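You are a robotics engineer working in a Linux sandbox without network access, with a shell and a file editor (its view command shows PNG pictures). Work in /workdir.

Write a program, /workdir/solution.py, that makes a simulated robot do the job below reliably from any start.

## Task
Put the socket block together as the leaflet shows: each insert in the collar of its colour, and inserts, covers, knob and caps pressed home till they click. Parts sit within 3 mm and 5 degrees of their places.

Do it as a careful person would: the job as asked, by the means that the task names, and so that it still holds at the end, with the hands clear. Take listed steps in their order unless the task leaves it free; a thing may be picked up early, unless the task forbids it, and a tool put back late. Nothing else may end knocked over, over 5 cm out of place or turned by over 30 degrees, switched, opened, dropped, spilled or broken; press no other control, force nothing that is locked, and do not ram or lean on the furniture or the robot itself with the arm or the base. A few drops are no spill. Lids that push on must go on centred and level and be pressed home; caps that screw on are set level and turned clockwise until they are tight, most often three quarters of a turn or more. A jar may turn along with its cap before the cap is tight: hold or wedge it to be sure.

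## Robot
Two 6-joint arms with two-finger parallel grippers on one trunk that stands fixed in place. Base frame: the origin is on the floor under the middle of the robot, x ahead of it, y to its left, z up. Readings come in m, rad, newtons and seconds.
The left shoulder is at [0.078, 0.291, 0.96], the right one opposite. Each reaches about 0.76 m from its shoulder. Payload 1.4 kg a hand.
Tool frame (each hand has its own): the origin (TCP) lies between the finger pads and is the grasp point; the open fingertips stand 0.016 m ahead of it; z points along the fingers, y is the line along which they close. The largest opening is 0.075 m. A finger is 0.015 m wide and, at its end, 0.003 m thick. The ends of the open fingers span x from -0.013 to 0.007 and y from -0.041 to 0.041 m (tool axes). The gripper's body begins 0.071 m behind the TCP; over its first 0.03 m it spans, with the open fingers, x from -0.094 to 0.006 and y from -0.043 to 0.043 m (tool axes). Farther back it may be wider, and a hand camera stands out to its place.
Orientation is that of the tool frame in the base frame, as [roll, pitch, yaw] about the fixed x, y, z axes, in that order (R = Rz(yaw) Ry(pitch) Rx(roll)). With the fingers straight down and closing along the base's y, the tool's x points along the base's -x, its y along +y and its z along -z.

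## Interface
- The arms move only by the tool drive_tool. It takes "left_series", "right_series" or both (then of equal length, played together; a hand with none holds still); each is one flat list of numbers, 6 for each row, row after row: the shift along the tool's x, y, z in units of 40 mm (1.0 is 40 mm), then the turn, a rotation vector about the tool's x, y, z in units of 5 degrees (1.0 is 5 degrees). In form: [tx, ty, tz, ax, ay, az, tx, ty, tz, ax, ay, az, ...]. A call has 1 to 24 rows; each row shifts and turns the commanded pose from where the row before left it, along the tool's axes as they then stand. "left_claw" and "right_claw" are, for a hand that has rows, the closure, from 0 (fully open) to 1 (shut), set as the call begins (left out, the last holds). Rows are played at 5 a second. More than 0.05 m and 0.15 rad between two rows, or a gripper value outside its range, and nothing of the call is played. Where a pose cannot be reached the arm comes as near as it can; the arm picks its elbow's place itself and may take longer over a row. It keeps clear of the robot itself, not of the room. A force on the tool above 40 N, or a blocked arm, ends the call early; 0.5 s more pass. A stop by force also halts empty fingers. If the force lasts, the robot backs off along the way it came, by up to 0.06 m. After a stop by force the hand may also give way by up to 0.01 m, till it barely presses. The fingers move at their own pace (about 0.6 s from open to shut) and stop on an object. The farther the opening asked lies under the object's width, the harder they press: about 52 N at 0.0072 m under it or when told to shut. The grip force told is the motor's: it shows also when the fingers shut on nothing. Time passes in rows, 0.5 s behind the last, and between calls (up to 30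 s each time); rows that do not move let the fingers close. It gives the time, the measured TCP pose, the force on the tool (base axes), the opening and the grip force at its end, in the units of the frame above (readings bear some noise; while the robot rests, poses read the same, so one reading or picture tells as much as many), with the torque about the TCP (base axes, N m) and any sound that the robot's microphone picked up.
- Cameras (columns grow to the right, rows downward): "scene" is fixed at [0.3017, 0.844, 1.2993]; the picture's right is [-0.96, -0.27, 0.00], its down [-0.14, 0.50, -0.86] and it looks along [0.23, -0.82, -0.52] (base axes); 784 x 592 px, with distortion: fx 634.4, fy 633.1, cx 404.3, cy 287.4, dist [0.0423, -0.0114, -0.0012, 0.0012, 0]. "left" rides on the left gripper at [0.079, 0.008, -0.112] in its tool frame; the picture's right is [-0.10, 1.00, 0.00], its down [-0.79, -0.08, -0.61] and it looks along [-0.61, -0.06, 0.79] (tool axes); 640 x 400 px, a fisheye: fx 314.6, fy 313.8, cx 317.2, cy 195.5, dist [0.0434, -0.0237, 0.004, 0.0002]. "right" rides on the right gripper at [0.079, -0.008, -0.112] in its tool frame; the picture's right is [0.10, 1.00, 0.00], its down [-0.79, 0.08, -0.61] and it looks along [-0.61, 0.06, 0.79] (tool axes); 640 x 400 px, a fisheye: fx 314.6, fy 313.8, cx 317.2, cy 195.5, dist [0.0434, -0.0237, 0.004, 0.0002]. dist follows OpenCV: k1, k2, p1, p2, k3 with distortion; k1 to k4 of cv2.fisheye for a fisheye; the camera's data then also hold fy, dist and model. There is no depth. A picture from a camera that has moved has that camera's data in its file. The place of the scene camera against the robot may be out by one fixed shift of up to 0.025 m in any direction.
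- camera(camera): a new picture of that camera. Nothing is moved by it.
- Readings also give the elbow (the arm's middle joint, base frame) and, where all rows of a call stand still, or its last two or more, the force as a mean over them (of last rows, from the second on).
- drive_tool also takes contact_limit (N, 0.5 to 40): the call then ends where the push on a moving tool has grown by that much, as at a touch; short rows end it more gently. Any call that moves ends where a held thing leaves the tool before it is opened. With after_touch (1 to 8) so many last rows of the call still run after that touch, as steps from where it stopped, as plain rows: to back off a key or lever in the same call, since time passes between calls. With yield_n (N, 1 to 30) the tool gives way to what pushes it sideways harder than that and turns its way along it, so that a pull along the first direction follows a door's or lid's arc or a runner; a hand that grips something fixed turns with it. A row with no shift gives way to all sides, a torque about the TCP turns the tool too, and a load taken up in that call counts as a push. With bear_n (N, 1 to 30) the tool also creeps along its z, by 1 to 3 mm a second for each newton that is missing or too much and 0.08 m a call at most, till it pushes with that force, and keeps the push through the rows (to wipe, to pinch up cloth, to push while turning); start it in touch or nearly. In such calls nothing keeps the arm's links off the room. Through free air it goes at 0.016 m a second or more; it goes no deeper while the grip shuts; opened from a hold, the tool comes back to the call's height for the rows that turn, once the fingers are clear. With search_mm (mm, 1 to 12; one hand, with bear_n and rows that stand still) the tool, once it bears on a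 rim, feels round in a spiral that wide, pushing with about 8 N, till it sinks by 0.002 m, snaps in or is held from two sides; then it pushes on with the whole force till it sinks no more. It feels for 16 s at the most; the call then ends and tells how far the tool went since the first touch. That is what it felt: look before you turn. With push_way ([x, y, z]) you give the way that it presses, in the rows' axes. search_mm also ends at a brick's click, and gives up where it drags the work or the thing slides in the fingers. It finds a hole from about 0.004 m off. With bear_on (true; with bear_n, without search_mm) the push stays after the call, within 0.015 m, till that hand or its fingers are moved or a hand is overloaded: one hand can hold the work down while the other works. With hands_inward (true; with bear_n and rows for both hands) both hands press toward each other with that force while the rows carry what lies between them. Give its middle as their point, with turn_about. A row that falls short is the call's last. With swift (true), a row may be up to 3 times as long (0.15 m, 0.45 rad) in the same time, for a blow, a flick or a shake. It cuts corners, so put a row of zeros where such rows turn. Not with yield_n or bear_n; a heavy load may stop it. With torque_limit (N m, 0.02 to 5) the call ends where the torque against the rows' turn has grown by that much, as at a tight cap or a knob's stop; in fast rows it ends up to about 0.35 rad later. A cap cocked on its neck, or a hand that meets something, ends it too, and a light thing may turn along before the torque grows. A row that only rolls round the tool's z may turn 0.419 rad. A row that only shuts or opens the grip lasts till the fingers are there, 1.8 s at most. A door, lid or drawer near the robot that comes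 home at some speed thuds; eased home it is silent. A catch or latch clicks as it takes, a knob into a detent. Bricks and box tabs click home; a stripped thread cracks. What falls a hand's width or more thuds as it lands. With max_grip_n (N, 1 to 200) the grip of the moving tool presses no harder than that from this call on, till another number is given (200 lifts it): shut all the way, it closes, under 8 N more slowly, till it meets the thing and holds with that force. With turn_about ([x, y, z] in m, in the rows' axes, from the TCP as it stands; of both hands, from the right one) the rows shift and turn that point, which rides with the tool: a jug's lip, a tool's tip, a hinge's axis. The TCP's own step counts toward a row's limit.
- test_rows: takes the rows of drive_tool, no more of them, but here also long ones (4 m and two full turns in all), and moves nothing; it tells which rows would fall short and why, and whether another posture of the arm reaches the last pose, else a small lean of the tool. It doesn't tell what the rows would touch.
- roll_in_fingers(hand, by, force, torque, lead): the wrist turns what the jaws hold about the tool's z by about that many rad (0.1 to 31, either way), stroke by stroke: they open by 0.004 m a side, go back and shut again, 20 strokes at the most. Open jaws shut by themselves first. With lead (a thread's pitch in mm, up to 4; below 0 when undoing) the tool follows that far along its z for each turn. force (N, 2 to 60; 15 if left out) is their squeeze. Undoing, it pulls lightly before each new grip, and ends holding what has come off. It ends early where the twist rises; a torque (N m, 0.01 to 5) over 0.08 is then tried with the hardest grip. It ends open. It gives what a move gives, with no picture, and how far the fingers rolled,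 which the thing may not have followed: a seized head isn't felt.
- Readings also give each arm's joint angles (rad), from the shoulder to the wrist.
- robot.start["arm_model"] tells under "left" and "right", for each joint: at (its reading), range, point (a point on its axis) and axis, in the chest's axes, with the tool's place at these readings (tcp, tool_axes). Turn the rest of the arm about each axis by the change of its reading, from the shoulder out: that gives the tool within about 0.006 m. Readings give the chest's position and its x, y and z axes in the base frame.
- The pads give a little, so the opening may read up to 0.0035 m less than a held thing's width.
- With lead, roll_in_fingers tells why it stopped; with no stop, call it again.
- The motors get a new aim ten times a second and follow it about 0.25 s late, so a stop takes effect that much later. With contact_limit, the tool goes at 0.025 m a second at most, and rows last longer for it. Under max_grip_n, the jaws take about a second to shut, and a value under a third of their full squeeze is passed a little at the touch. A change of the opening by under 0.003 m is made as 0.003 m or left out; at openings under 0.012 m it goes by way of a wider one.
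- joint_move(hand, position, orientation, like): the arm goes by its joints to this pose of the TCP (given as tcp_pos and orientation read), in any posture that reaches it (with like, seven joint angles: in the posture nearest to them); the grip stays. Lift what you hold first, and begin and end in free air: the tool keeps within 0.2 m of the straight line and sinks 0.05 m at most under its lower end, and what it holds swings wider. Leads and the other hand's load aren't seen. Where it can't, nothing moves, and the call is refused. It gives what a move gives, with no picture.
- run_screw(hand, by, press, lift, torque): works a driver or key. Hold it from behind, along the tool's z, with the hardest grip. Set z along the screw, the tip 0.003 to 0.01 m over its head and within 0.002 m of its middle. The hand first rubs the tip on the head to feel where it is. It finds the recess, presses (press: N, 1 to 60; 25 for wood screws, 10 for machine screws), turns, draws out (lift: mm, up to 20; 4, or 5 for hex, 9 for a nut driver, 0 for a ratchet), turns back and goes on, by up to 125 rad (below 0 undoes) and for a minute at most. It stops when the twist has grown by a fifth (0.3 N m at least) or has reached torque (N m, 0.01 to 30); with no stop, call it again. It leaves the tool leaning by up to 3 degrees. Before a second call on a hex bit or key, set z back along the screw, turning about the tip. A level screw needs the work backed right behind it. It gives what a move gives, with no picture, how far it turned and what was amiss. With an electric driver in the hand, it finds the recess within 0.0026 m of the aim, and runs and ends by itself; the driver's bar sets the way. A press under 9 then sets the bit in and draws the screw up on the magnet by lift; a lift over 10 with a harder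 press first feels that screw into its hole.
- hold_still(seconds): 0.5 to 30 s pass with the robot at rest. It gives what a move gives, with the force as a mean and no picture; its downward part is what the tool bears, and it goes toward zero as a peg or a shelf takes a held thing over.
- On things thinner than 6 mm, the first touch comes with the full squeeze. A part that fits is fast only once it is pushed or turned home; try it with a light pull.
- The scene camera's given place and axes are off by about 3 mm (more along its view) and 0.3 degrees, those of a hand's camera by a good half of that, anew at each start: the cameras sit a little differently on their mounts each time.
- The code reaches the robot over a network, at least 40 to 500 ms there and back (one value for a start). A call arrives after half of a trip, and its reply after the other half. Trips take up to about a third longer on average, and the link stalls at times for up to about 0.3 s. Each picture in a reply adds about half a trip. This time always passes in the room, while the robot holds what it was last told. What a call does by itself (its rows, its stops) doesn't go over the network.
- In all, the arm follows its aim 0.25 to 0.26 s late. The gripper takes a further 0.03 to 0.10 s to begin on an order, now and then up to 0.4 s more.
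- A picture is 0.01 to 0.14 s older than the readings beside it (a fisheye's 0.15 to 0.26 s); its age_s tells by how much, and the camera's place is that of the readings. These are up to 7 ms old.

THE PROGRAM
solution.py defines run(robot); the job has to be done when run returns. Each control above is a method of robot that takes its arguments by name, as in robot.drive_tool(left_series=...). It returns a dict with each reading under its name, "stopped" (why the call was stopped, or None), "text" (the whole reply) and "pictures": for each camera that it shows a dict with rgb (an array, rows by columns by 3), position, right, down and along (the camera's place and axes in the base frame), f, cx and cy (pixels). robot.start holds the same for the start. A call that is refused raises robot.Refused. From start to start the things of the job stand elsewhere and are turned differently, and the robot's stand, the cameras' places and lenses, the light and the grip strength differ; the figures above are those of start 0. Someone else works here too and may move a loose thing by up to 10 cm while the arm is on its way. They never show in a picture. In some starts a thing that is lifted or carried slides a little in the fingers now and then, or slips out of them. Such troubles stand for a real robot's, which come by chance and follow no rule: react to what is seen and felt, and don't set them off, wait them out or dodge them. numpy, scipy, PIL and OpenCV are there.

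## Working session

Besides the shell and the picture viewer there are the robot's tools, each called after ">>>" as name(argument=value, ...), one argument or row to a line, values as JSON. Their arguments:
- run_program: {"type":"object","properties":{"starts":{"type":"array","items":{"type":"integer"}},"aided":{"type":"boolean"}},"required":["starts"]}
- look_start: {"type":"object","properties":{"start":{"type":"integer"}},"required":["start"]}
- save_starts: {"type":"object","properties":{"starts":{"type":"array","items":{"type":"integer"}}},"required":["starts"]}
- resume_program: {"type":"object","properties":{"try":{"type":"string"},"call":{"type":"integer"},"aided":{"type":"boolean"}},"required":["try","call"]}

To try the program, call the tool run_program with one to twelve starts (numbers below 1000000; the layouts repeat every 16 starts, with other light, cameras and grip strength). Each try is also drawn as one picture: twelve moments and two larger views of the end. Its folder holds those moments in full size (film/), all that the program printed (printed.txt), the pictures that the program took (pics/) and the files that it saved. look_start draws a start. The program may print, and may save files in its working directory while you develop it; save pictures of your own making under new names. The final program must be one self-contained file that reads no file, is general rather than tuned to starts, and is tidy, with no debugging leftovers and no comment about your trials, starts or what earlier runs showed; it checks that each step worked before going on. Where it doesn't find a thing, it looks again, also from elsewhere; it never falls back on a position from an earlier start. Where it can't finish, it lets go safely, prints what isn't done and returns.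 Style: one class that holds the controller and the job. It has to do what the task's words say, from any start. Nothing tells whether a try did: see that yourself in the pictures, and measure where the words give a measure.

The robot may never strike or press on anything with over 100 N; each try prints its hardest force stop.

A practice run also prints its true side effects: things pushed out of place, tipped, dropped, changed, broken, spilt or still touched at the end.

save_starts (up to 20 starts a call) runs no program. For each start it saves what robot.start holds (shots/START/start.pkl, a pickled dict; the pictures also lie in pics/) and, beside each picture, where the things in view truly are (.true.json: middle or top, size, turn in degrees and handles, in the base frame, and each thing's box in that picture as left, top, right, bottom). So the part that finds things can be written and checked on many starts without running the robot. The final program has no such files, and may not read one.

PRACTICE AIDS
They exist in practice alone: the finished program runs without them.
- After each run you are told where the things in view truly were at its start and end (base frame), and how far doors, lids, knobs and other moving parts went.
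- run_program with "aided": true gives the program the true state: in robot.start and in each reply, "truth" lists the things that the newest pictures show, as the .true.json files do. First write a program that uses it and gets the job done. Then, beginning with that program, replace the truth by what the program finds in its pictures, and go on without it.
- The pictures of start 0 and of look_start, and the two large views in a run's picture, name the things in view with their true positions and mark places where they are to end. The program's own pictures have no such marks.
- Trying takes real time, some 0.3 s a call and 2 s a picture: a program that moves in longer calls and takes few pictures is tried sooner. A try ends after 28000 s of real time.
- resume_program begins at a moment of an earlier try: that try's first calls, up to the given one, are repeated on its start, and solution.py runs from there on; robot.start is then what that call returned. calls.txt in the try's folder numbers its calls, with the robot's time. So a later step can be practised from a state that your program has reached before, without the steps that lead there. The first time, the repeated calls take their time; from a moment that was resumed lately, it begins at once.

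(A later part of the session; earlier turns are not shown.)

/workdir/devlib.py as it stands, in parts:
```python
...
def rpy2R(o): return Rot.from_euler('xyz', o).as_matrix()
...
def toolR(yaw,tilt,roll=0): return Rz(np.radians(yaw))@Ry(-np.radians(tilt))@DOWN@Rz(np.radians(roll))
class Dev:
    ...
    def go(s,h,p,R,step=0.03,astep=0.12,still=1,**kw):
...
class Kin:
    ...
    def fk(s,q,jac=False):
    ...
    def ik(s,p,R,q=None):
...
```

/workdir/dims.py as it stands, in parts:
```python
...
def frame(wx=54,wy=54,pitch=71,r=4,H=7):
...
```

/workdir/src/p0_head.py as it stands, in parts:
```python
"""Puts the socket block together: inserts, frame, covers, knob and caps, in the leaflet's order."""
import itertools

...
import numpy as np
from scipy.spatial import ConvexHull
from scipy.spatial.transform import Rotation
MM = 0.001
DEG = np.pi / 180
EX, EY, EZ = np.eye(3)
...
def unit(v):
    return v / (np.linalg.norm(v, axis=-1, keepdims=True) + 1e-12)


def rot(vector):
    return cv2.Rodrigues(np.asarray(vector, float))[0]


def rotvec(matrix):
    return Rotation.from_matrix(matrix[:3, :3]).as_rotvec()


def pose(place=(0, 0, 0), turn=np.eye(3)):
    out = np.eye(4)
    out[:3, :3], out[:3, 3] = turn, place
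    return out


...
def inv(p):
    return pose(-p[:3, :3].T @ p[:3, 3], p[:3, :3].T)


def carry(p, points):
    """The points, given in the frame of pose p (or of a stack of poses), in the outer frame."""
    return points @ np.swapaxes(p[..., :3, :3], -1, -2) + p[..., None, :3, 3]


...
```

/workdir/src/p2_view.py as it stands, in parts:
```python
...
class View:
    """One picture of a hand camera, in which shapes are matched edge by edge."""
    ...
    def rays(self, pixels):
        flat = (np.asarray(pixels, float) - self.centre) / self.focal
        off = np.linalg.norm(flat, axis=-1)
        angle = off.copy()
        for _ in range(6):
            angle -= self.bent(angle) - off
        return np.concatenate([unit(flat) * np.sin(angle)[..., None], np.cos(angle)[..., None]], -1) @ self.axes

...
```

```bash
cd /workdir; cat > /tmp/an2.py <<'E'
from devlib import *
np.set_printoptions(precision=2,suppress=True,linewidth=170,floatmode='fixed')
st,rec=pickle.load(open('runs/005_start4/rec.pkl','rb'))
k=Kin(st,'left'); E=[];T=[]
for n,(p,R,r,pic) in enumerate(rec):
    qc=k.ik(p,R)[0]; q=k.ik(np.array(r['left_tcp_pos']),rpy2R(r['left_orientation']))[0]
    J=k.fk(q,True)[2]; tau=J.T@np.r_[r['left_contact_force'],r['left_ft_torque']]
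    E.append(qc-q);T.append(tau)
    if n%4==0: print(n,np.degrees(qc-q),tau,np.degrees(q-np.array(r['left_joint angles'])[k.J]))
E=np.array(E);T=np.array(T)
for j in range(6): print(j,np.polyfit(E[:,j],T[:,j],1),np.corrcoef(E[:,j],T[:,j])[0,1])
for s in range(16):
    st=pickle.load(open(f'shots/{s}/start.pkl','rb'))
    if s<4: print(st['arm_model']['left']['range']==pickle.load(open(f'shots/0/start.pkl','rb'))['arm_model']['left']['range'], Kin(st,'left').fk(np.array([0,0,np.pi/2,0,np.pi/2,0]))[0]*1000,[ (st['pictures'][c]['f'],st['pictures'][c]['cx'],st['pictures'][c]['cy']) for c in('left','right')], rpy2R(st['left_orientation']).T@(st['pictures']['left']['position']-st['left_tcp_pos'])*1000,rpy2R(st['left_orientation']).T@st['pictures']['left']['along']*100)
E
PYTHONPATH=. python3 /tmp/an2.py
```

```text
Traceback (most recent call last):
  File "/tmp/an2.py", line 1, in <module>
    from devlib import *
  File "/workdir/devlib.py", line 1, in <module>
    import numpy as np, cv2, pickle, time
ModuleNotFoundError: No module named 'cv2'
```

```bash
cd /workdir; echo $PYTHONPATH; cp /tmp/an2.py an2.py; python3 an2.py
```

```text
0 [ 0.03  0.90 -0.57 -0.56  0.23  0.00] [-0.39  0.21  0.90  0.73  0.16 -0.13] [-0.04 -0.07  0.10  0.03 -0.06  0.02]
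4 [-0.11  0.89 -0.77  0.15  0.08 -0.23] [ 0.13  0.18  0.75  0.60 -0.01 -0.03] [ 0.02 -0.08  0.11 -0.09  0.01  0.02]
8 [-0.26  0.78 -0.50  0.13 -0.05 -0.34] [-0.25  0.29  1.08  0.83  0.10 -0.08] [ 0.03 -0.02  0.01  0.04  0.00  0.08]
12 [ 0.06 -0.25  0.58 -0.34  0.15  0.08] [-0.31 -0.25 -0.14 -0.03  0.13 -0.04] [-0.04 -0.08  0.08 -0.11 -0.06 -0.12]
16 [ 0.09 -0.96  0.50 -0.46  0.14  0.20] [-0.12 -0.25 -0.87 -0.62  0.06  0.02] [ 0.01 -0.10  0.17 -0.07  0.03 -0.06]
20 [-0.27 -0.69  0.35 -0.48 -0.06 -0.32] [ 0.39 -0.22 -0.85 -0.66 -0.14  0.11] [ 0.06 -0.06  0.17 -0.15  0.02 -0.04]
24 [-0.20 -1.09  0.75 -0.55 -0.20 -0.27] [-0.19  0.04 -0.41 -0.40  0.07  0.05] [-0.04 -0.10  0.03 -0.11 -0.12  0.02]
28 [ 0.16 -0.49 -0.15 -0.03 -0.02  0.31] [-0.59  0.36  0.56  0.34  0.22 -0.09] [ 0.03 -0.09  0.09 -0.14 -0.02 -0.04]
32 [ 0.14  0.04 -0.17  0.02  0.21  0.08] [ 0.18  0.82  1.20  0.66 -0.09 -0.04] [ 0.02 -0.01  0.04  0.03  0.02  0.05]
36 [ 0.11 -0.28 -0.41  0.24  0.20  0.10] [-0.09  0.55  0.95  0.56 -0.01 -0.07] [-0.01 -0.09  0.04  0.03  0.03  0.04]
40 [ 0.11 -0.59 -0.18  0.07  0.19  0.05] [-0.42  0.49  0.37  0.07  0.14 -0.08] [-0.01 -0.14  0.06 -0.02  0.04  0.09]
44 [ 0.16 -0.31  0.75 -0.64  0.28  0.13] [ 0.23 -0.58 -0.97 -0.59 -0.08  0.03] [-0.00 -0.05 -0.08  0.11 -0.05  0.01]
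48 [ 0.05  0.11  0.31 -0.48  0.17  0.06] [ 0.26 -0.60 -0.71 -0.33 -0.10  0.02] [ 0.06 -0.08  0.02 -0.05  0.06  0.08]
52 [ 0.18  0.28 -0.41  0.32  0.39  0.53] [-0.40  0.46  0.75  0.45  0.10 -0.10] [-0.05 -0.00  0.01 -0.10  0.05  0.01]
56 [ 0.01  0.04  0.05 -0.32 -0.40 -0.33] [ 0.00  0.04 -0.00 -0.02 -0.01  0.02] [-0.02 -0.01 -0.01 -0.04  0.06  0.06]
0 [-36.98  -0.05] -0.354999089016119
1 [8.16 0.07] 0.23319648573193646
2 [-69.47   0.06] -0.7988762418001376
3 [57.63  0.19] 0.6580788921038027
4 [9.04 0.00] 0.26946272271298044
5 [-6.38 -0.01] -0.413555150012873
True [ 565.35  299.96 1240.07] [(314.6, 317.2, 195.5), (314.6, 317.2, 195.5)] [  79.82    8.28 -112.76] [-60.92  -6.11  79.07]
True [ 565.34  300.13 1239.95] [(314.6, 317.2, 195.5), (314.6, 317.2, 195.5)] [  78.01    8.65 -112.93] [-60.91  -5.97  79.10]
True [ 565.36  300.03 1240.04] [(314.6, 317.2, 195.5), (314.6, 317.2, 195.5)] [  79.24    6.89 -112.75] [-60.82  -6.03  79.15]
True [ 565.14  300.11 1239.84] [(314.6, 317.2, 195.5), (314.6, 317.2, 195.5)] [  79.48    7.61 -112.91] [-60.82  -5.92  79.16]
```

```bash
cd /workdir; cat devlib.py > solution.py; cat >> solution.py <<'E'
def run(robot):
    d=Dev(robot); rec=[]
    d.go('right',[0.3,-0.3,0.98],toolR(0,0))
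    for n,(xy,R) in enumerate([([0.62,0.30],toolR(0,40)),([0.36,0.05],toolR(-30,10)),([0.36,0.05],toolR(-110,35)),([0.36,0.05],toolR(-70,25))]):
        d.go('left',[*xy,0.87],R,left_claw=1.0)
        z0=0.765 if n==0 else 0.777
        d.go('left',[*xy,z0+0.02],R)
        for dz in list(range(0,44,4))+list(range(32,-12,-8)):
            r=d.go('left',[*xy,z0-0.001*dz],R,still=4); rec.append((n,*d.cmd['left'],r))
            if r['stopped']: break
            if r['left_contact_force'][2]>24 and dz>0: break
        d.go('left',[*xy,0.87],R)
    pickle.dump((robot.start,rec),open('rec.pkl','wb'))
E
```

```text
(no output)
```

>>> run_program(
  starts=[4],
)

```text
start 4: the program ran to its end; ended at 148 s after 81 calls; force stops 0; side effects: none; picture: runs/006_start4/film.png
truly, at the start (base frame, m): wall box middle [0.484, 0.095, 0.777], turned -90.0 degrees; cover frame middle [0.422, 0.318, 0.765], turned 0.0 degrees; switch insert middle [0.391, 0.405, 0.761], turned 64.0 degrees; socket insert middle [0.306, -0.187, 0.76], turned 164.0 degrees; timer insert middle [0.257, 0.29, 0.77], turned 12.0 degrees; switch cover middle [0.334, 0.117, 0.76], turned -117.0 degrees; socket cover middle [0.382, 0.215, 0.762], turned -115.0 degrees; timer cover middle [0.259, 0.008, 0.761], turned -70.0 degrees; timer knob middle [0.442, -0.166, 0.748], turned 118.0 degrees; blanking cap middle [0.234, -0.063, 0.751], turned 169.0 degrees; blanking cap middle [0.37, -0.026, 0.763], turned -67.0 degrees; brown parts board middle [0.41, 0.11, 0.751], turned -90.0 degrees; tart middle [0.516, 0.533, 0.754], turned 147.0 degrees
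truly, at the end (base frame, m): wall box middle [0.484, 0.095, 0.777], turned -90.0 degrees; cover frame middle [0.422, 0.318, 0.765], turned 0.0 degrees; switch insert middle [0.391, 0.405, 0.761], turned 64.0 degrees; socket insert middle [0.306, -0.187, 0.76], turned 164.0 degrees; timer insert middle [0.257, 0.29, 0.77], turned 10.0 degrees; switch cover middle [0.334, 0.117, 0.76], turned -117.0 degrees; socket cover middle [0.382, 0.215, 0.762], turned -114.0 degrees; timer cover middle [0.259, 0.008, 0.761], turned -70.0 degrees; timer knob middle [0.442, -0.166, 0.748], turned 118.0 degrees; blanking cap middle [0.234, -0.063, 0.751], turned 169.0 degrees; blanking cap middle [0.37, -0.026, 0.763], turned -67.0 degrees; brown parts board middle [0.41, 0.11, 0.751], turned -90.0 degrees; socket block leaflet middle [0.787, 0.02, 0.873], turned -94.0 degrees
```

```bash
cd /workdir; cat > an2.py <<'E'
from devlib import *
np.set_printoptions(precision=1,suppress=True,linewidth=190,floatmode='fixed')
st,rec=pickle.load(open('runs/006_start4/rec.pkl','rb'))
k=Kin(st,'left'); E=[];T=[]
for n,(m,p,R,r) in enumerate(rec):
    pm,Rm=np.array(r['left_tcp_pos']),rpy2R(r['left_orientation'])
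    qc=k.ik(p,R)[0]; q=k.ik(pm,Rm)[0]
    J=k.fk(q,True)[2]; tau=J.T@np.r_[r['left_contact_force'],r['left_ft_torque']]
    E.append(qc-q);T.append(tau)
    if n%2==0 or r['stopped']: print(m,'z%.0f'%(p[2]*1e3),(pm-p)*1e3,'e',np.degrees(qc-q),'tau',tau,'F',np.array(r['left_contact_force']),r['left_ft_torque'],(r['stopped'] or '')[:30])
E=np.array(E);T=np.array(T)
for j in range(6): print(j,np.polyfit(E[:,j],T[:,j],1),np.corrcoef(E[:,j],T[:,j])[0,1])
E
python3 an2.py
```

```text
0 z765 [1.5 0.2 7.4] e [ 0.0  0.9 -0.2 -0.1 -0.0 -0.1] tau [ 0.4 -0.6 -0.3 -0.1 -0.1  0.0] F [-0.1 -0.7  1.2] [0.02, 0.05, 0.04] 
0 z757 [1.8 0.3 7.4] e [ 0.0  0.9 -0.1 -0.1 -0.0 -0.1] tau [-0.2 -0.9 -0.5 -0.2  0.1 -0.0] F [0.0 0.3 1.6] [0.02, 0.01, 0.01] 
0 z749 [ 1.6 -0.4 12.0] e [-0.0  1.6 -0.2 -0.7 -0.1 -0.2] tau [ 0.6 -1.9 -0.5  0.1 -0.2  0.1] F [-2.8 -1.1  4.7] [0.02, 0.05, 0.02] 
0 z741 [ 1.7 -0.2 19.1] e [-0.0  2.5 -0.2 -1.7 -0.1 -0.2] tau [ 0.2 -2.9 -0.4  0.3 -0.0 -0.0] F [-5.4 -0.3  7.5] [0.02, 0.11, -0.01] 
0 z733 [ 1.6 -0.1 26.5] e [-0.0  3.6 -0.3 -2.7 -0.1 -0.2] tau [-0.1 -4.3 -0.1  0.8  0.0  0.0] F [-10.4   0.0  11.9] [0.01, 0.08, 0.05] 
0 z725 [ 1.8 -0.5 33.7] e [-0.1  4.5  0.1 -4.3 -0.1 -0.2] tau [ 0.1 -5.3  0.0  1.1 -0.0  0.0] F [-13.5  -0.1  15.0] [0.0, 0.11, 0.01] 
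0 z741 [ 1.7 -0.5 18.9] e [-0.1  2.4  0.3 -2.4 -0.1 -0.2] tau [ 0.2 -3.4 -0.3  0.5 -0.1 -0.0] F [-7.3 -0.3  9.1] [0.02, 0.06, -0.04] 
0 z757 [ 2.0 -1.0  4.5] e [-0.1  0.3  0.4 -0.5 -0.1 -0.2] tau [ 0.0 -1.5 -0.7 -0.2  0.0  0.0] F [-1.0 -0.1  3.2] [0.03, 0.02, 0.03] 
0 z773 [-1.5 -0.6 -8.2] e [-0.1 -0.9 -0.1  0.7 -0.1 -0.2] tau [-0.7  0.5 -0.2 -0.3  0.2 -0.1] F [ 2.1  1.2 -1.7] [0.02, -0.02, 0.0] 
1 z773 [ 3.1 -2.6  5.0] e [-0.1  0.3  0.8 -0.5 -0.2 -0.1] tau [ 0.3 -0.2 -0.0  0.1 -0.1  0.0] F [-0.6 -0.3  0.8] [0.02, 0.05, -0.02] 
1 z765 [ 2.7 -2.0  6.0] e [-0.1  0.7  0.4 -0.4 -0.2 -0.2] tau [ 0.4 -0.9 -0.2  0.2 -0.2  0.1] F [-1.5 -0.2  2.8] [-0.01, -0.02, 0.03] 
1 z757 [ 2.5 -2.1 13.5] e [-0.1  1.7  0.7 -1.8 -0.2 -0.1] tau [-0.2 -2.3 -0.7  0.5  0.1 -0.0] F [-1.2  1.6  7.3] [0.02, 0.03, 0.02] 
1 z749 [ 2.8 -1.9 21.0] e [-0.0  2.7  1.1 -3.1 -0.2 -0.1] tau [-0.0 -3.4 -1.1  0.6  0.0  0.0] F [-1.9  1.6 10.4] [0.04, 0.03, 0.04] 
1 z741 [ 2.4 -2.2 28.4] e [-0.1  3.7  1.2 -4.4 -0.2 -0.1] tau [-0.2 -4.9 -1.7  0.9  0.0 -0.0] F [-2.1  2.3 15.0] [0.08, 0.11, 0.03] 
1 z745 [ 2.1 -2.6 24.7] e [-0.2  3.2  1.1 -3.8 -0.2 -0.2] tau [ 0.1 -4.1 -1.2  0.9 -0.1  0.0] F [-2.8  1.8 12.8] [0.05, 0.05, 0.03] 
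1 z761 [ 2.5 -2.2  9.6] e [-0.1  1.1  0.7 -1.2 -0.2 -0.1] tau [-0.4 -1.8 -1.0  0.0  0.1 -0.1] F [0.6 0.8 4.9] [0.01, 0.03, -0.01] 
1 z777 [-1.0  1.2 -5.3] e [-0.0 -0.9  0.1  0.1 -0.2 -0.1] tau [ 0.0  0.1 -0.3 -0.3 -0.0  0.1] F [ 0.8 -0.9 -0.9] [-0.03, -0.03, 0.07] 
2 z777 [ 2.4 -2.3  3.0] e [-0.2  0.2  0.5 -0.1 -0.2 -0.2] tau [ 0.0 -0.5 -0.3 -0.0 -0.0  0.0] F [ 0.0 -0.1  1.3] [0.06, -0.01, 0.01] 
2 z769 [ 2.6 -1.3  4.4] e [-0.1  0.5  0.4 -0.4 -0.2 -0.1] tau [ 0.1 -0.5 -0.3 -0.0 -0.1  0.0] F [ 0.0 -0.3  1.2] [0.04, 0.0, 0.0] 
2 z761 [ 2.5 -1.6 10.3] e [ 0.0  1.4  0.5 -1.3  0.1 -0.1] tau [-0.1 -1.6 -0.8  0.0 -0.2  0.0] F [0.0 0.4 4.6] [0.09, 0.04, 0.0] 
2 z753 [ 1.8 -2.5 17.7] e [ 0.1  2.5  0.6 -2.4  0.7 -0.3] tau [-0.1 -3.1 -1.0  0.4 -0.4  0.1] F [-1.7  1.9  9.8] [0.07, 0.03, -0.05] 
2 z745 [ 1.4 -2.9 25.0] e [ 0.2  3.5  0.8 -3.7  1.1 -0.5] tau [-0.7 -3.7 -0.9  0.8 -0.3  0.2] F [-2.1  4.2 12.4] [0.1, 0.09, 0.01] 
2 z737 [ 1.4 -2.8 32.0] e [ 0.6  4.4  1.0 -5.0  2.0 -0.7] tau [-0.9 -5.6 -1.5  1.0 -0.6  0.2] F [-3.0  5.7 18.5] [0.12, 0.07, -0.05] 
2 z753 [ 1.7 -2.6 17.5] e [ 0.7  2.1  0.7 -2.4  2.0 -0.7] tau [-1.1 -2.9 -1.0  0.4 -0.1  0.1] F [-0.3  3.9  9.3] [0.05, 0.08, -0.02] 
2 z769 [ 1.6 -2.7  2.8] e [ 0.4  0.0  0.2  0.3  1.5 -0.5] tau [-0.3 -1.3 -1.2 -0.4 -0.1 -0.1] F [ 1.7 -0.2  2.8] [-0.02, 0.06, -0.02] 
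2 z785 [-4.4  2.8 -5.0] e [ 0.4 -0.6 -0.6  0.2  0.8 -0.2] tau [0.1 1.0 1.1 0.5 0.0 0.1] F [-1.7  0.9 -1.8] [-0.05, 0.02, 0.04] 
3 z773 [ 2.3 -2.7  4.2] e [ 0.0  0.4  0.4 -0.2  0.3 -0.0] tau [-0.1 -0.5 -0.3 -0.1  0.0 -0.0] F [0.3 0.2 1.3] [0.0, 0.02, -0.02] 
3 z765 [ 2.2 -1.7  7.9] e [ 0.1  1.1  0.4 -0.9  0.3 -0.0] tau [-0.3 -1.4 -0.4  0.2  0.1  0.0] F [-0.7  1.6  4.6] [0.05, 0.06, -0.01] 
3 z757 [ 1.9 -2.0 15.2] e [ 0.0  2.3  0.7 -2.3  0.2 -0.1] tau [-0.0 -3.1 -0.8  0.4 -0.1  0.1] F [-2.8  2.4 10.6] [0.14, 0.08, 0.0] 
3 z749 [ 2.1 -2.1 22.7] e [ 0.1  3.4  1.0 -4.0  0.3 -0.1] tau [-0.3 -4.4 -0.8  0.8 -0.1  0.1] F [-4.5  4.8 15.5] [0.11, 0.06, -0.04] 
3 z741 [ 1.9 -2.2 30.1] e [ 0.1  4.7  1.1 -5.2  0.2 -0.4] tau [-0.3 -6.1 -1.6  0.8 -0.2  0.1] F [-5.2  5.4 20.5] [0.15, 0.11, -0.05] 
3 z745 [ 1.8 -2.4 26.4] e [ 0.1  4.1  1.0 -4.4  0.4 -0.5] tau [-0.3 -5.7 -1.8  0.6 -0.1  0.1] F [-4.1  4.4 18.7] [0.18, 0.1, 0.03] 
3 z761 [ 2.0 -2.3 11.6] e [ 0.1  1.6  0.6 -1.6  0.4 -0.5] tau [-0.2 -2.2 -0.5  0.4 -0.1  0.1] F [-2.2  2.4  7.8] [0.02, 0.06, 0.0] 
3 z777 [ 1.5 -1.5 -3.2] e [ 0.1 -0.7  0.0  1.0  0.4 -0.4] tau [-0.0 -0.1 -0.4 -0.3 -0.0 -0.0] F [ 0.8 -0.6 -0.4] [-0.06, -0.01, -0.01] 
0 [-67.5  -0.1] -0.691598305250431
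1 [-66.1  -0.3] -0.9762738430114775
2 [-45.1  -0.3] -0.6622498453716826
3 [-12.9  -0.1] -0.9031982532518722
4 [-7.8 -0.0] -0.5852222312665887
5 [-12.3  -0.0] -0.5704829712020411
```

```bash
cd /workdir
cat > an3.py <<'E'
exec(open('dims.py').read().split("if __name__")[0])
np.set_printoptions(precision=1,suppress=True,linewidth=170,floatmode='fixed')
def ray(s,uv):
    p=pickle.load(open(f'shots/{s}/start.pkl','rb'))['pictures']['scene']
    n=cv2.undistortPoints(np.array([[uv]],float),np.array([[p['f'],0,p['cx']],[0,p['fy'],p['cy']],[0,0,1]]),p['dist'])[0,0]
    return p['position'],unit(n[0]*p['right']+n[1]*p['down']+p['along'])
def tri(*obs):
    A=0;b=0
    for s,uv in obs:
        o,d=ray(s,uv); M=np.eye(3)-np.outer(d,d); A=A+M;b=b+M@o
    return np.linalg.solve(A,b)*1000
print('front top',tri((1,(436,481)),(13,(401,425)),(9,(362,428)),(6,(439,497))),'back',tri((1,(146,578)),(13,(142,496)),(9,(103,486))),'front bottom',tri((1,(436,540)),(13,(401,484)),(9,(362,481))))
print('far corner',tri((0,(646,163)),(2,(675,221)),(12,(533,216)),(10,(568,173))))
st=pickle.load(open('shots/4/start.pkl','rb')); v=View(st['pictures']['left'])
T=pose(st['left_tcp_pos'],Rotation.from_euler('xyz',st['left_orientation']).as_matrix())
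e=carry(inv(T),v.eye[None])[0]
for uv,ax,val in[((235,162),1,-.0375),((397,147),1,.0375),((122,293),0,.007),((530,293),0,.007),((173,297),1,-.0375),((243,200),1,-.0375),((243,335),1,-.0375),((415,295),1,.0375),((405,220),1,.0375),((470,288),1,.0375),((196,208),0,.007),((443,195),0,.007),((497,243),0,.007),((323,304),0,.0),((185,345),0,.02),((470,365),0,.02)]:
    d=T[:3,:3].T@v.rays(np.array([uv]))[0]; print(uv,1000*(e+d*(val-e[ax])/d[ax]))
ims=[]
for s,(x,y) in[(8,(200,60)),(6,(410,60)),(14,(290,90)),(11,(290,30)),(2,(490,0))]:
    im=cv2.imread(f'shots/{s}/pics/000_scene.png')[y:y+200,x:x+230]; ims.append(cv2.resize((255*(im/255.)**0.45).astype(np.uint8),None,fx=1.35,fy=1.35,interpolation=cv2.INTER_CUBIC))
cv2.imwrite('v/a.png',np.hstack(ims))
E
python3 an3.py
```

```text
front top [ 172.6 -422.3  865.6] back [ -67.3 -392.6  850.4] front bottom [ 170.7 -422.4  807.8]
far corner [ 169.6 -398.9  875.0]
(235, 162) [  6.6 -37.5  10.5]
(397, 147) [ 7.4 37.5 10.2]
(122, 293) [  7.0 -61.8 -64.0]
(530, 293) [  7.0  60.4 -72.3]
(173, 297) [ 13.0 -37.5 -68.7]
(243, 200) [-13.0 -37.5   6.3]
(243, 335) [-47.3 -37.5 -48.2]
(415, 295) [-31.4  37.5 -42.3]
(405, 220) [-15.8  37.5 -13.4]
(470, 288) [ 18.3  37.5 -74.4]
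(196, 208) [  7.0 -46.5 -22.7]
(443, 195) [  7.0  47.4 -26.1]
(497, 243) [  7.0  57.9 -52.2]
(323, 304) [  0.0   2.2 -62.9]
(185, 345) [ 20.0 -25.7 -86.0]
(470, 365) [ 20.0  31.3 -93.3]
```

View /workdir/v/a.png

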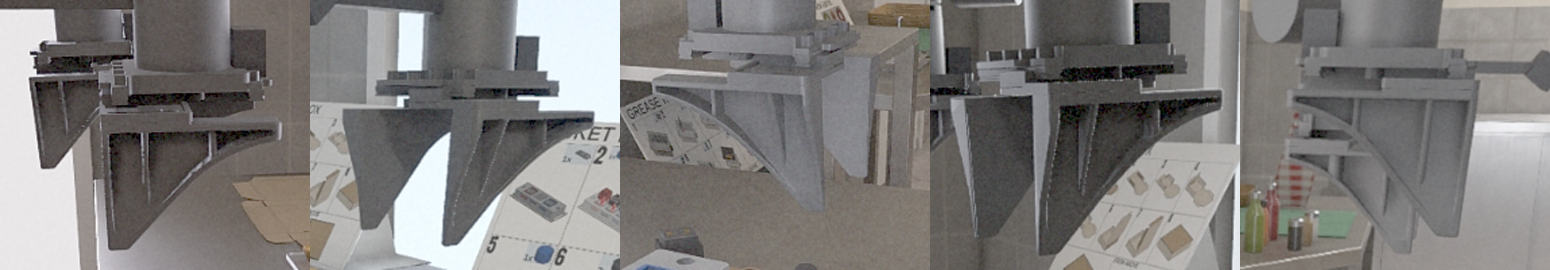

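```bash
cd /workdir; cp dims.py dims_old.py; cat src/p0_head.py src/p1_shape.py src/p2_view.py > old_core.py
sed -i 's/^import itertools$/import itertools\nfrom types import SimpleNamespace as Record/' src/p0_head.py
cat > src/p1_shape.py <<'E'


# ---------------------------------------------------------------- shapes (drawn in mm)

PLAIN, RED, BLUE, DARK, WHITE, BRASS, GREY, BROWN = range(8)
# The way in RGB in which each paint stands out from what is around it.
TONES = np.array([[0, 0, 0], [.82, -.55, -.27], [-.75, 0, .75], [-.58, -.58, -.58], [0, 0, 0],
                  [.5, .3, -.8], [0, 0, 0], [.7, 0, -.7]], np.float32)


def oblong(length, width, z, x=0.0, y=0.0, corner=0.0):
    """Outline of a level rectangle, anticlockwise, with its corners rounded."""
    points = []
    for k, (sx, sy) in enumerate([(1, 1), (-1, 1), (-1, -1), (1, -1)]):
        for a in np.pi / 2 * (k + (np.linspace(0, 1, 3) if corner else np.zeros(1))):
            points.append([x + sx * (length / 2 - corner) + corner * np.cos(a),
                           y + sy * (width / 2 - corner) + corner * np.sin(a), z])
    return np.array(points) * MM


def circle(diameter, z, x=0.0, y=0.0, sides=20):
    a = np.arange(sides) * 2 * np.pi / sides
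    radius = diameter / 2 / np.cos(np.pi / sides) ** 0.7
    return np.c_[x + radius * np.cos(a), y + radius * np.sin(a), np.full(sides, z)] * MM


def hull_planes(*outlines):
    """The convex solid round the points, as rows (normal, offset) that are negative inside."""
    return np.unique(np.round(ConvexHull(np.vstack(outlines)).equations, 5), axis=0)


def edge(a, b, face1, face2, paint, outward=None):
    return "edge", np.r_[a, b, face1, face2, unit(face1 + face2) if outward is None else outward, paint]


def dots(points, face, paint):
    return [("spot", np.r_[p, face, paint]) for p in points]


def solid(*outlines):
    return [("solid", np.vstack(outlines))]


def walls(low, high, paint, rims=(True, True), hole=False):
    """The edges of the walls that join two outlines."""
    out = []
    normals = unit(np.cross(np.roll(low, -1, 0) - low, high - low)) * (-1 if hole else 1)
    for i, normal in enumerate(normals):
        j = (i + 1) % len(low)
        out += [edge(outline[i], outline[j], normal, face, paint)
                for outline, face, wanted in zip((low, high), (-EZ, EZ), rims) if wanted]
        if not hole and np.linalg.norm(high[j] - low[j]) > 4.5 * MM:
            out.append(edge(low[j], high[j], normal, normals[j], paint))
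    return out


def block(low, high, paint, rims=(True, True)):
    out = solid(low, high) + walls(low, high, paint, rims)
    for outline, face, wanted in zip((low, high), (-EZ, EZ), rims):
        corners = outline[len(outline) // 8::len(outline) // 4]
        ring = np.vstack([corners, (corners + np.roll(corners, 1, 0)) / 2]) - outline.mean(0)
        out += dots(outline.mean(0) + 0.8 * ring, face, paint) if wanted else []
    middle = (low + high) / 2
    for i, (a, b) in enumerate(zip(middle, np.roll(middle, -1, 0))):
        shares = (0.2, 0.5, 0.8) if np.linalg.norm(b - a) > 10 * MM else (0.5,) * (i % 2 == 0 and len(low) > 12)
        out += dots([a + s * (b - a) for s in shares], unit(np.cross(b - a, high[i] - low[i])), paint)
    return out


def mark(outline, face, paint):
    """A patch of paint, or a hole, on a face."""
    out = dots([outline.mean(0)], face, paint)
    for a, b in zip(outline, np.roll(outline, -1, 0)):
        side = unit(np.cross(b - a, face))
        out.append(edge(a, b, face, face, paint, side * np.sign(side @ (a - outline.mean(0)))))
    return out


def make_shape(step, pieces):
    """A rigid thing as edge samples to match (`step` mm apart), spots of known paint and convex solids."""
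    rows = []
    for line in (data for kind, data in pieces if kind == "edge"):
        a, b = line[:3], line[3:6]
        count = max(1, int(round(np.linalg.norm(b - a) / (step * MM))))
        rows += [np.r_[a + (k + 0.5) / count * (b - a), unit(b - a), line[6:]] for k in range(count)]
    rows = np.array(rows)
    spots = np.array([data for kind, data in pieces if kind == "spot"])
    solids = [data for kind, data in pieces if kind == "solid"]
    at, along, face1, face2, outward = np.split(rows[:, :15], 5, axis=1)
    bend = np.sum(face1 * face2, 1)
    low, high = np.vstack(solids).min(0), np.vstack(solids).max(0)
    return Record(at=at, along=along, face1=face1, face2=face2, outward=outward, paint=rows[:, 15].astype(int),
                  flat=bend > 0.9999, sharp=bend < 0.6, spot_at=spots[:, :3], spot_face=spots[:, 3:6],
                  spot_paint=spots[:, 6].astype(int), solids=[hull_planes(s) for s in solids],
                  points=np.vstack(solids), middle=(low + high) / 2, half=(high - low) / 2)
E
cat > src/p1b_parts.py <<'E'


PITCH, HOLE_X, BOX_TOP, COLLAR_TOP, FRAME_THICK = 71.0, 129.0, 47.0, 51.0, 7.0
COLLAR_PAINTS = (RED, DARK, BLUE)


def box_pieces(length=289.7, width=87.6, top=BOX_TOP, collar=51.4, inner=(46.5, 40.5), hole=17.7, flange=4.0,
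               label=(46.0, 19.7, 27.0), hole_x=HOLE_X):
    out = block(oblong(length, width, flange, corner=6), oblong(length, width, top, corner=6), GREY, (False, True))
    out += block(oblong(320, 104, 0), oblong(320, 104, flange), GREY, (False, True))
    for x, paint in zip((-PITCH, 0, PITCH), COLLAR_PAINTS):
        low, high = oblong(collar, collar, top, x), oblong(collar, collar, COLLAR_TOP, x)
        out += solid(low, high) + walls(low, high, paint)
        out += walls(oblong(*inner, top, x), oblong(*inner, COLLAR_TOP, x), PLAIN, (False, True), hole=True)
        out += dots(oblong(30, 46, COLLAR_TOP, x), EZ, paint)
        out += mark(oblong(label[0], label[1], -width / 2, x, label[2])[:, [0, 2, 1]], -EY, paint)
    return out + [p for x in (-hole_x, hole_x) for p in mark(circle(hole, top, x, sides=12), EZ, DARK)]


def board_pieces():
    return block(oblong(500, 280, 0), oblong(500, 280, 12), BROWN, (False, True))


def insert_pieces(paint, body=(46.0, 40.0, 30.0), head=(38.3, 27.3, 43.0)):
    out = block(oblong(*body[:2], 0), oblong(*body), paint)
    out += block(oblong(*head[:2], body[2]), oblong(*head), paint, (False, True))
    return out + [p for x in (-10, 10) for p in mark(oblong(6, 10, head[2], x), EZ, BRASS)]


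def frame_pieces(window=53.0, low=0.6, high=6.4):
    out = walls(oblong(222, 80, low, corner=5), oblong(222, 80, high, corner=5), WHITE)
    for x in (-PITCH, 0, PITCH):
        out += walls(oblong(window, window, low, x), oblong(window, window, high, x), WHITE, hole=True)
    bars = [(218, 13.5, 0, y) for y in (-33.25, 33.25)] + [(18, 53, x, 0) for x in (-35.5, 35.5)]
    for length, width, x, y in bars + [(13.5, 53, x, 0) for x in (-104.25, 104.25)]:
        out += solid(oblong(length, width, low, x, y), oblong(length, width, high, x, y))
        for z, face in ((low, -EZ), (high, EZ)):
            out += dots(np.array([[x + k * (length - 13) / 2, y + k * (width - 13) / 2, z] for k in (-.8, 0, .8)]) * MM,
                        face, WHITE)
    return out


def plate(height, side=56.0, low=0.0):
    return block(oblong(side, side, low, corner=2.2), oblong(side, side, height, corner=2.2), WHITE)


def switch_cover_pieces(height=15.0, dash=(13.5, 3.7)):
    return plate(height) + mark(oblong(*dash, height), EZ, RED)


def socket_cover_pieces(height=20.7, well=38.6, floor=10.4):
    out = [p for p in plate(height) if p[0] != "solid"] + solid(oblong(56, 56, 0), oblong(56, 56, floor))
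    for length, width, x, y in [(56, 8.5, 0, -23.7), (56, 8.5, 0, 23.7), (8.5, 56, -23.7, 0), (8.5, 56, 23.7, 0)]:
        out += solid(oblong(length - 1, width, floor, x, y), oblong(length - 1, width, height, x, y))
    out += mark(circle(well, height), EZ, PLAIN)
    return out + [p for x in (-9.5, 9.5) for p in mark(circle(4.2, floor, x, sides=8), EZ, DARK)]


def timer_cover_pieces(height=14.3, spindle=(5.1, 24.0), dial=21.5):
    out = plate(height) + block(circle(spindle[0], height, sides=8), circle(*spindle, sides=8), BRASS)
    return out + dots([np.array([0, 0, spindle[1] * MM])], EZ, BRASS)


def knob_pieces(diameter=27.0, height=17.0):
    return block(circle(diameter, 0), circle(diameter, height), BLUE)


def cap_pieces(head=23.0, stem=17.0, neck=12.0, height=22.0):
    return (block(circle(head, neck), circle(head, height), DARK)
            + block(circle(stem, 0), circle(stem, neck), DARK, (True, False)))
E
cat > src/p2_view.py <<'E'


# ---------------------------------------------------------------- matching shapes in a hand camera's picture

def ray_hits(solids, points, eye, grow=0.0):
    """Whether a solid lies between each point and the eye, and whether one lies behind the point."""
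    before = np.zeros(points.shape[:-1], bool)
    behind = before.copy()
    for planes in solids:
        here = points @ planes[:, :3].T + planes[:, 3] - grow
        slope = eye @ planes[:, :3].T + planes[:, 3] - grow - here
        cut = -here / np.where(np.abs(slope) < 1e-9, 1e-9, slope)
        enter = np.where(slope <= -1e-9, cut, -np.inf).max(-1)
        leave = np.where(slope > -1e-9, cut, np.inf).min(-1)
        before |= np.maximum(enter, 0) < np.minimum(leave, 1)
        behind |= enter < np.minimum(leave, 0)
    return before, behind


def placed(solids, p, grow=0.0):
    """Convex solids carried into the outer frame by pose p."""
    return [(planes - [0, 0, 0, grow]) @ inv(p) for planes in solids]


def camera_pose(picture):
    axes = np.array([picture[k] for k in ("right", "down", "along")], float).T
    return pose(picture["position"], Rotation.from_matrix(axes).as_matrix())


def make_view(picture, camera, screens):
    """A picture, the pose of its camera, and the solids (the hand) that stand in its way."""
    raw = picture["rgb"].astype(np.float32)
    fine = cv2.GaussianBlur(raw, (0, 0), 0.8)
    return Record(rgb=picture["rgb"], fine=fine, soft=cv2.GaussianBlur(raw, (0, 0), 1.5), screens=screens,
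                  eye=camera[:3, 3], axes=camera[:3, :3], dist=np.array(picture["dist"], float),
                  focal=np.array([picture["f"], picture["fy"]]), centre=np.array([picture["cx"], picture["cy"]]),
                  grain=max(0.5, 2.2 * float(np.median(np.abs(np.diff(fine[:150], axis=1))))))


def bent(view, angle):
    k, square = view.dist, angle * angle
    return angle * (1 + square * (k[0] + square * (k[1] + square * (k[2] + square * k[3]))))


def pixels(view, points):
    local = (points - view.eye) @ view.axes
    off = np.hypot(local[..., 0], local[..., 1]) + 1e-12
    angle = np.minimum(np.arctan2(off, local[..., 2]), 1.5)
    return local[..., :2] * (bent(view, angle) / off)[..., None] * view.focal + view.centre


def in_picture(view, where, margin=4):
    size = np.array(view.rgb.shape[1::-1])
    return ((where > margin) & (where < size - margin)).all(-1) & (np.linalg.norm(where - view.centre, axis=-1) < 345)


def sample(image, where):
    flat = where.reshape(-1, 2).astype(np.float32)
    grid = np.resize(flat, (len(flat) // 512 + 1, 512, 2))
    values = cv2.remap(image, grid, None, cv2.INTER_LINEAR, borderMode=cv2.BORDER_REPLICATE)
    return values.reshape(grid.shape[0] * 512, -1)[:len(flat)].reshape(*where.shape[:-1], -1)


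def turned(poses, h, vectors):
    return np.einsum("nij,nj->ni", poses[h, :3, :3], vectors)


def eye_in(view, poses):
    return np.einsum("hji,hj->hi", poses[:, :3, :3], view.eye - poses[:, :3, 3])


def showing_edges(view, shape, poses, screens=()):
    """The edge samples that show at each pose: pose index, sample index, and whether the paint ends there."""
    eye = eye_in(view, poses)
    sight = unit(eye[:, None] - shape.at)
    one, two = np.sum(sight * shape.face1, -1), np.sum(sight * shape.face2, -1)
    border = (one > 0) != (two > 0)
    shows = border | shape.sharp & (np.minimum(one, two) > 0.1) | shape.flat & (one > 0.12)
    h, i = np.nonzero(shows & (np.abs(np.sum(sight * shape.along, -1)) < 0.97))
    hidden, backed = ray_hits(shape.solids, shape.at[i], eye[h], -0.25 * MM)
    points = turned(poses, h, shape.at[i]) + poses[h, :3, 3]
    hidden |= ray_hits(view.screens + list(screens), points, view.eye)[0]
    keep = ~hidden & in_picture(view, pixels(view, points))
    painted = shape.flat[i] | border[h, i] & (~backed | (shape.paint[i] != shape.paint[0]))
    return h[keep], i[keep], painted[keep]


def match_edges(view, shape, poses, h, i, painted, reach):
    """Seeks each sample's edge up to `reach` pixels to its sides: how far off it is, and how sure."""
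    points = turned(poses, h, shape.at[i]) + poses[h, :3, 3]
    along = turned(poses, h, shape.along[i])
    across = unit(np.cross(points - view.eye, along))
    across *= np.where(np.sum(across * turned(poses, h, shape.outward[i]), 1) < 0, -1, 1)[:, None]
    here = pixels(view, points)
    way = (pixels(view, points + 0.1 * MM * across) - here) / (0.1 * MM)
    lag = 2 if reach > 4 else 4
    steps = np.arange(-reach - 1, reach + 1.01, 2 / lag)
    line = here[:, None] + steps[:, None] * unit(way)[:, None]
    if reach > 4:
        colour = sample(view.soft, line)
    else:
        side = unit(pixels(view, points + 0.1 * MM * along) - here)[:, None]
        colour = sum(sample(view.fine, line + k * side) for k in (-2, 0, 2)) / 3
    fall = colour[:, :-lag] - colour[:, lag:]
    agree = np.einsum("nsc,nc->ns", fall, TONES[shape.paint[i]] * painted[:, None])
    size = np.sqrt(np.einsum("nsc,nsc->ns", fall, fall))
    size = np.maximum(size + 1.5 * np.minimum(agree, 0), 0) + np.maximum(agree, 0)
    size /= 2 * view.grain + 0.04 * colour.mean((1, 2))[:, None]
    steps = steps[lag // 2 + 1:-lag // 2 - 1]
    left, mid, right = size[:, :-2], size[:, 1:-1], size[:, 2:]
    sure = np.where((mid >= left) & (mid > right), mid * mid / (mid * mid + 2.0), 0)
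    sure *= (mid / (size.max(1, keepdims=True) + 1e-6)) ** 0.35
    best = np.arange(len(h)), np.argmax(sure * np.exp(-0.5 * (steps / (0.6 * reach)) ** 2), 1)
    between = (right[best] - left[best]) / (2 * mid[best] - left[best] - right[best] + 1e-6)
    return Record(points=points, across=across, scale=np.linalg.norm(way, axis=1), sure=sure[best],
                  off=steps[best[1]] + np.clip(between, -1, 1) / lag)


def ties(shift, turn):
    """Weights that hold a fit to its first guess, from how far (m, rad; per axis) that may be out."""
    return np.diag(1 / np.r_[np.ones(3) * shift, np.ones(3) * turn] ** 2)


def fit(view, shape, poses, reaches=(8, 6, 4, 3, 2, 2), tie=ties(10 * MM, 15 * DEG), screens=()):
    """Moves each pose till the shape's edges lie on those of the picture."""
    poses = np.array(poses, float).reshape(-1, 4, 4)
    first = poses.copy()
    for reach in reaches:
        h, i, painted = showing_edges(view, shape, poses, screens)
        if not len(h):
            break
        found = match_edges(view, shape, poses, h, i, painted, reach)
        pivots = carry(poses, shape.middle[None])[:, 0]
        rows = np.c_[found.across, np.cross(found.points - pivots[h], found.across)] * found.scale[:, None]
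        drift = np.c_[pivots - carry(first, shape.middle[None])[:, 0],
                      Rotation.from_matrix(poses[:, :3, :3] @ np.swapaxes(first[:, :3, :3], 1, 2)).as_rotvec()]
        member = csr_matrix((np.ones(len(h)), (h, np.arange(len(h)))), shape=(len(poses), len(h)))
        step, spread = np.zeros((len(poses), 6)), 0.25 * reach
        for width in (3, 1.5, 1):
            rest = (found.off - np.sum(rows * step[h], 1)) / (width * spread)
            weighted = rows * (found.sure / (1 + rest ** 2) ** 2 / (2 * spread) ** 2)[:, None]
            normal = (member @ (weighted[:, :, None] * rows[:, None]).reshape(-1, 36)).reshape(-1, 6, 6) + tie
            step = np.linalg.solve(normal, (member @ (weighted * found.off[:, None]) - drift @ tie)[..., None])[..., 0]
        poses[:, :3, :3] = Rotation.from_rotvec(step[:, 3:]).as_matrix() @ poses[:, :3, :3]
        poses[:, :3, 3] = pivots + step[:, :3] - poses[:, :3, :3] @ shape.middle
    return poses


def support(view, shape, poses, screens=(), tight=1.0):
    """For each pose, the share of its showing edges that the picture bears out, and how many show."""
    poses = np.array(poses, float).reshape(-1, 4, 4)
    h, i, painted = showing_edges(view, shape, poses, screens)
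    if not len(h):
        return np.zeros(len(poses)), np.zeros(len(poses))
    found = match_edges(view, shape, poses, h, i, painted, 3)
    weight = np.where(painted, 1.0, 0.5)
    total = np.bincount(h, weight, len(poses))
    borne = np.bincount(h, weight * found.sure * np.exp(-0.5 * (found.off / tight) ** 2), len(poses))
    return borne / (total + 2), total
E
sed -i 's/^from scipy.spatial import ConvexHull/from scipy.sparse import csr_matrix\nfrom scipy.spatial import ConvexHull/' src/p0_head.py
cat > src/p4_arm.py <<'E'


# ---------------------------------------------------------------- the arm and the hand

SHOULDER_OUT, UPPER_ARM, FOREARM, WRIST = 0.02, 0.264, np.array([0.245, 0, 0.06]), 0.074
TCP_FROM_WRIST = np.array([0.044, 0, 0.1663])
JOINT_LOW = np.array([-2.5, -1.53, 0.26, -1.53, -1.53, -2.05])
JOINT_HIGH = np.array([2.5, 2.05, 3.05, 1.53, 1.53, 2.05])
STIFFNESS = np.array([80.0, 80, 80, 10, 10, 10])  # N m per rad that a joint's command leads it by
STRETCH = UPPER_ARM + np.linalg.norm(FOREARM)
FULL_OPENING = 0.075
# Sections of a finger in mm: z, x of its flared edge, thickness. Its straight edge is at x = 7.
FINGER = np.array([[16, -8, 3], [8, -11, 3.5], [0, -14, 5], [-12, -19, 7.5], [-25, -26, 10], [-37, -36, 14],
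                   [-48, -49, 17], [-58, -67, 21], [-68, -94, 24]], float)
CAMERA_AT = np.array([0.079, 0, -0.112])


def about(axis, angles):
    return Rotation.from_rotvec(np.multiply.outer(angles, axis)).as_matrix()


def chain(root, q):
    """For joint angles q (one set or many): the tool's pose, and each joint's point and axis."""
    q = np.asarray(q, float)
    base = about(EZ, q[..., 0])
    upper = base @ about(EY, q[..., 1])
    fore = upper @ about(EY, q[..., 2] - np.pi / 2)
    link = fore @ about(EY, q[..., 3])
    hand = link @ about(EZ, q[..., 4]) @ rot(EY * np.pi / 2) @ about(EZ, q[..., 5])
    shoulder = root + SHOULDER_OUT * base[..., 0]
    elbow = shoulder + UPPER_ARM * upper[..., 2]
    cuff = elbow + fore @ FOREARM
    wrist = cuff + WRIST * link[..., 0]
    tool = np.broadcast_to(np.eye(4), q.shape[:-1] + (4, 4)).copy()
    tool[..., :3, :3], tool[..., :3, 3] = hand, wrist + hand @ TCP_FROM_WRIST
    points = np.stack([root + 0 * wrist, shoulder, elbow, cuff, wrist, wrist], -2)
    return tool, points, np.stack([base[..., 2]] + [base[..., 1]] * 3 + [link[..., 2], hand[..., 2]], -2)


def jacobian(root, q, point):
    _, points, axes = chain(root, q)
    return np.vstack([np.cross(axes, point - points).T, axes.T])


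def solve_joints(root, tool):
    """Joint angles for tool poses (as near as the arm gets), and the room left to its limits in metres."""
    hand = tool[..., :3, :3]
    wrist = tool[..., :3, 3] - hand @ TCP_FROM_WRIST - root
    q = np.zeros(tool.shape[:-2] + (6,))
    q[..., 0] = np.arctan2(wrist[..., 1], wrist[..., 0])
    local = np.swapaxes(about(EZ, q[..., 0]), -1, -2) @ hand
    pitch = np.arctan2(-local[..., 2, 2], local[..., 0, 2])
    q[..., 4] = np.arcsin(np.clip(local[..., 1, 2], -1, 1))
    q[..., 5] = np.arctan2(local[..., 1, 0], local[..., 1, 1])
    out = np.hypot(wrist[..., 0], wrist[..., 1]) - SHOULDER_OUT - WRIST * np.cos(pitch)
    up = wrist[..., 2] + WRIST * np.sin(pitch)
    span, fore = np.hypot(out, up), np.linalg.norm(FOREARM)
    bend = np.arccos(np.clip((span ** 2 - UPPER_ARM ** 2 - fore ** 2) / (2 * UPPER_ARM * fore), -1, 1))
    q[..., 1] = np.arctan2(out, up) - np.arctan2(fore * np.sin(bend), UPPER_ARM + fore * np.cos(bend))
    q[..., 2] = bend + np.arctan2(FOREARM[2], FOREARM[0])
    q[..., 3] = pitch - q[..., 1] - q[..., 2] + np.pi / 2
    limits = np.minimum(q - JOINT_LOW, JOINT_HIGH - q)[..., [0, 1, 3, 4, 5]].min(-1)
    return np.clip(q, JOINT_LOW, JOINT_HIGH), np.minimum(STRETCH - span, 0.15 * limits)


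def finger_points(opening, rows=slice(None)):
    """Points on the skin of the two fingers, in the tool's frame."""
    fingers = []
    for side in (-1, 1):
        fingers.append(np.array([[x, side * (opening / 2 / MM + y), z] for z, flare, thick in FINGER[rows]
                                 for x in np.linspace(7, flare, 3 if z > -30 else 5) for y in (0, thick)]) * MM)
    return fingers


def hand_points(opening):
    """Points on the whole hand: fingers, body, motor and the camera on its stalk."""
    body = [[x, y, z] for x in (-96, -68, -40, -13, 14) for y in (-48, -24, 0, 24, 48) for z in (-70, -95)]
    motor = [[-44 + 34 * np.cos(a), 34 * np.sin(a), z] for a in np.arange(8) * np.pi / 4 for z in (-125, -160)]
    camera = [[86 + x, y, -121 + z] for x, z in ((19, 0), (-19, 0), (0, 19), (0, -19), (13, 13)) for y in (-22, 0, 22)]
    stalk = [[x, y, -117] for x in (15, 35, 55) for y in (-10, 10)]
    return np.vstack(finger_points(opening) + [np.array(body + motor + camera + stalk) * MM])


def hand_screens(opening):
    """Convex solids, in the tool's frame, that cover the hand where its camera sees it."""
    solids = [hull_planes(f) for rows in (slice(0, 5), slice(4, 9)) for f in finger_points(opening + 2 * MM, rows)]
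    return placed(solids + [hull_planes(oblong(110, 110, -66, -41), oblong(110, 110, -130, -41))], np.eye(4), 1.2 * MM)


def hand_turn(heading, lean):
    """The tool's axes with the fingers down, leant forward by `lean` and facing `heading` (degrees)."""
    return rot(EZ * heading * DEG) @ rot(-EY * lean * DEG) @ np.diag([-1.0, 1, -1])
E
cat > core.py <<'E'
import glob,os
exec(''.join(open(f).read() for f in sorted(glob.glob('/workdir/src/p[0-5]*.py'))))
E
cat > an2.py <<'E'
from core import *
import pickle
from devlib import Kin
np.set_printoptions(precision=2,suppress=True,linewidth=190,floatmode='fixed')
for s in (0,4,7):
  st=pickle.load(open(f'shots/{s}/start.pkl','rb'))
  for h,sg in(('left',[-1,1,1,1,1,-1]),('right',[1,1,1,1,-1,1])):
    k=Kin(st,h); root=np.r_[k.pt[0,:2],k.pt[1,2]]
    errs=[]
    for i in range(200):
        q=np.random.uniform([-1,0,.4,-1,-1,-2],[1,1.2,2,1.4,1,2]); T=chain(root,q)[0]
        p,R=k.fk(q*sg+[0,0,0,0,np.pi/2,0]); errs.append(np.r_[(p-T[:3,3])*1e3,rotvec(R@T[:3,:3].T)/DEG])
        assert np.abs(solve_joints(root,T)[0]-q).max()<1e-6 or chain(root,q)[1][4][0]<0.1 or q[1:4].sum()>4.6,(q,solve_joints(root,T))
    print(h,root,np.abs(errs).max(0))
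E
python3 an2.py
```

```text
left [0.06 0.30 0.96] [0.19 0.16 0.21 0.01 0.01 0.01]
right [ 0.06 -0.30  0.96] [0.09 0.09 0.07 0.01 0.01 0.01]
left [0.06 0.30 0.96] [0.18 0.16 0.18 0.01 0.02 0.01]
right [ 0.06 -0.30  0.96] [0.11 0.10 0.10 0.01 0.02 0.01]
left [0.06 0.30 0.96] [0.14 0.14 0.17 0.00 0.00 0.01]
right [ 0.06 -0.30  0.96] [0.17 0.14 0.13 0.01 0.01 0.01]
```

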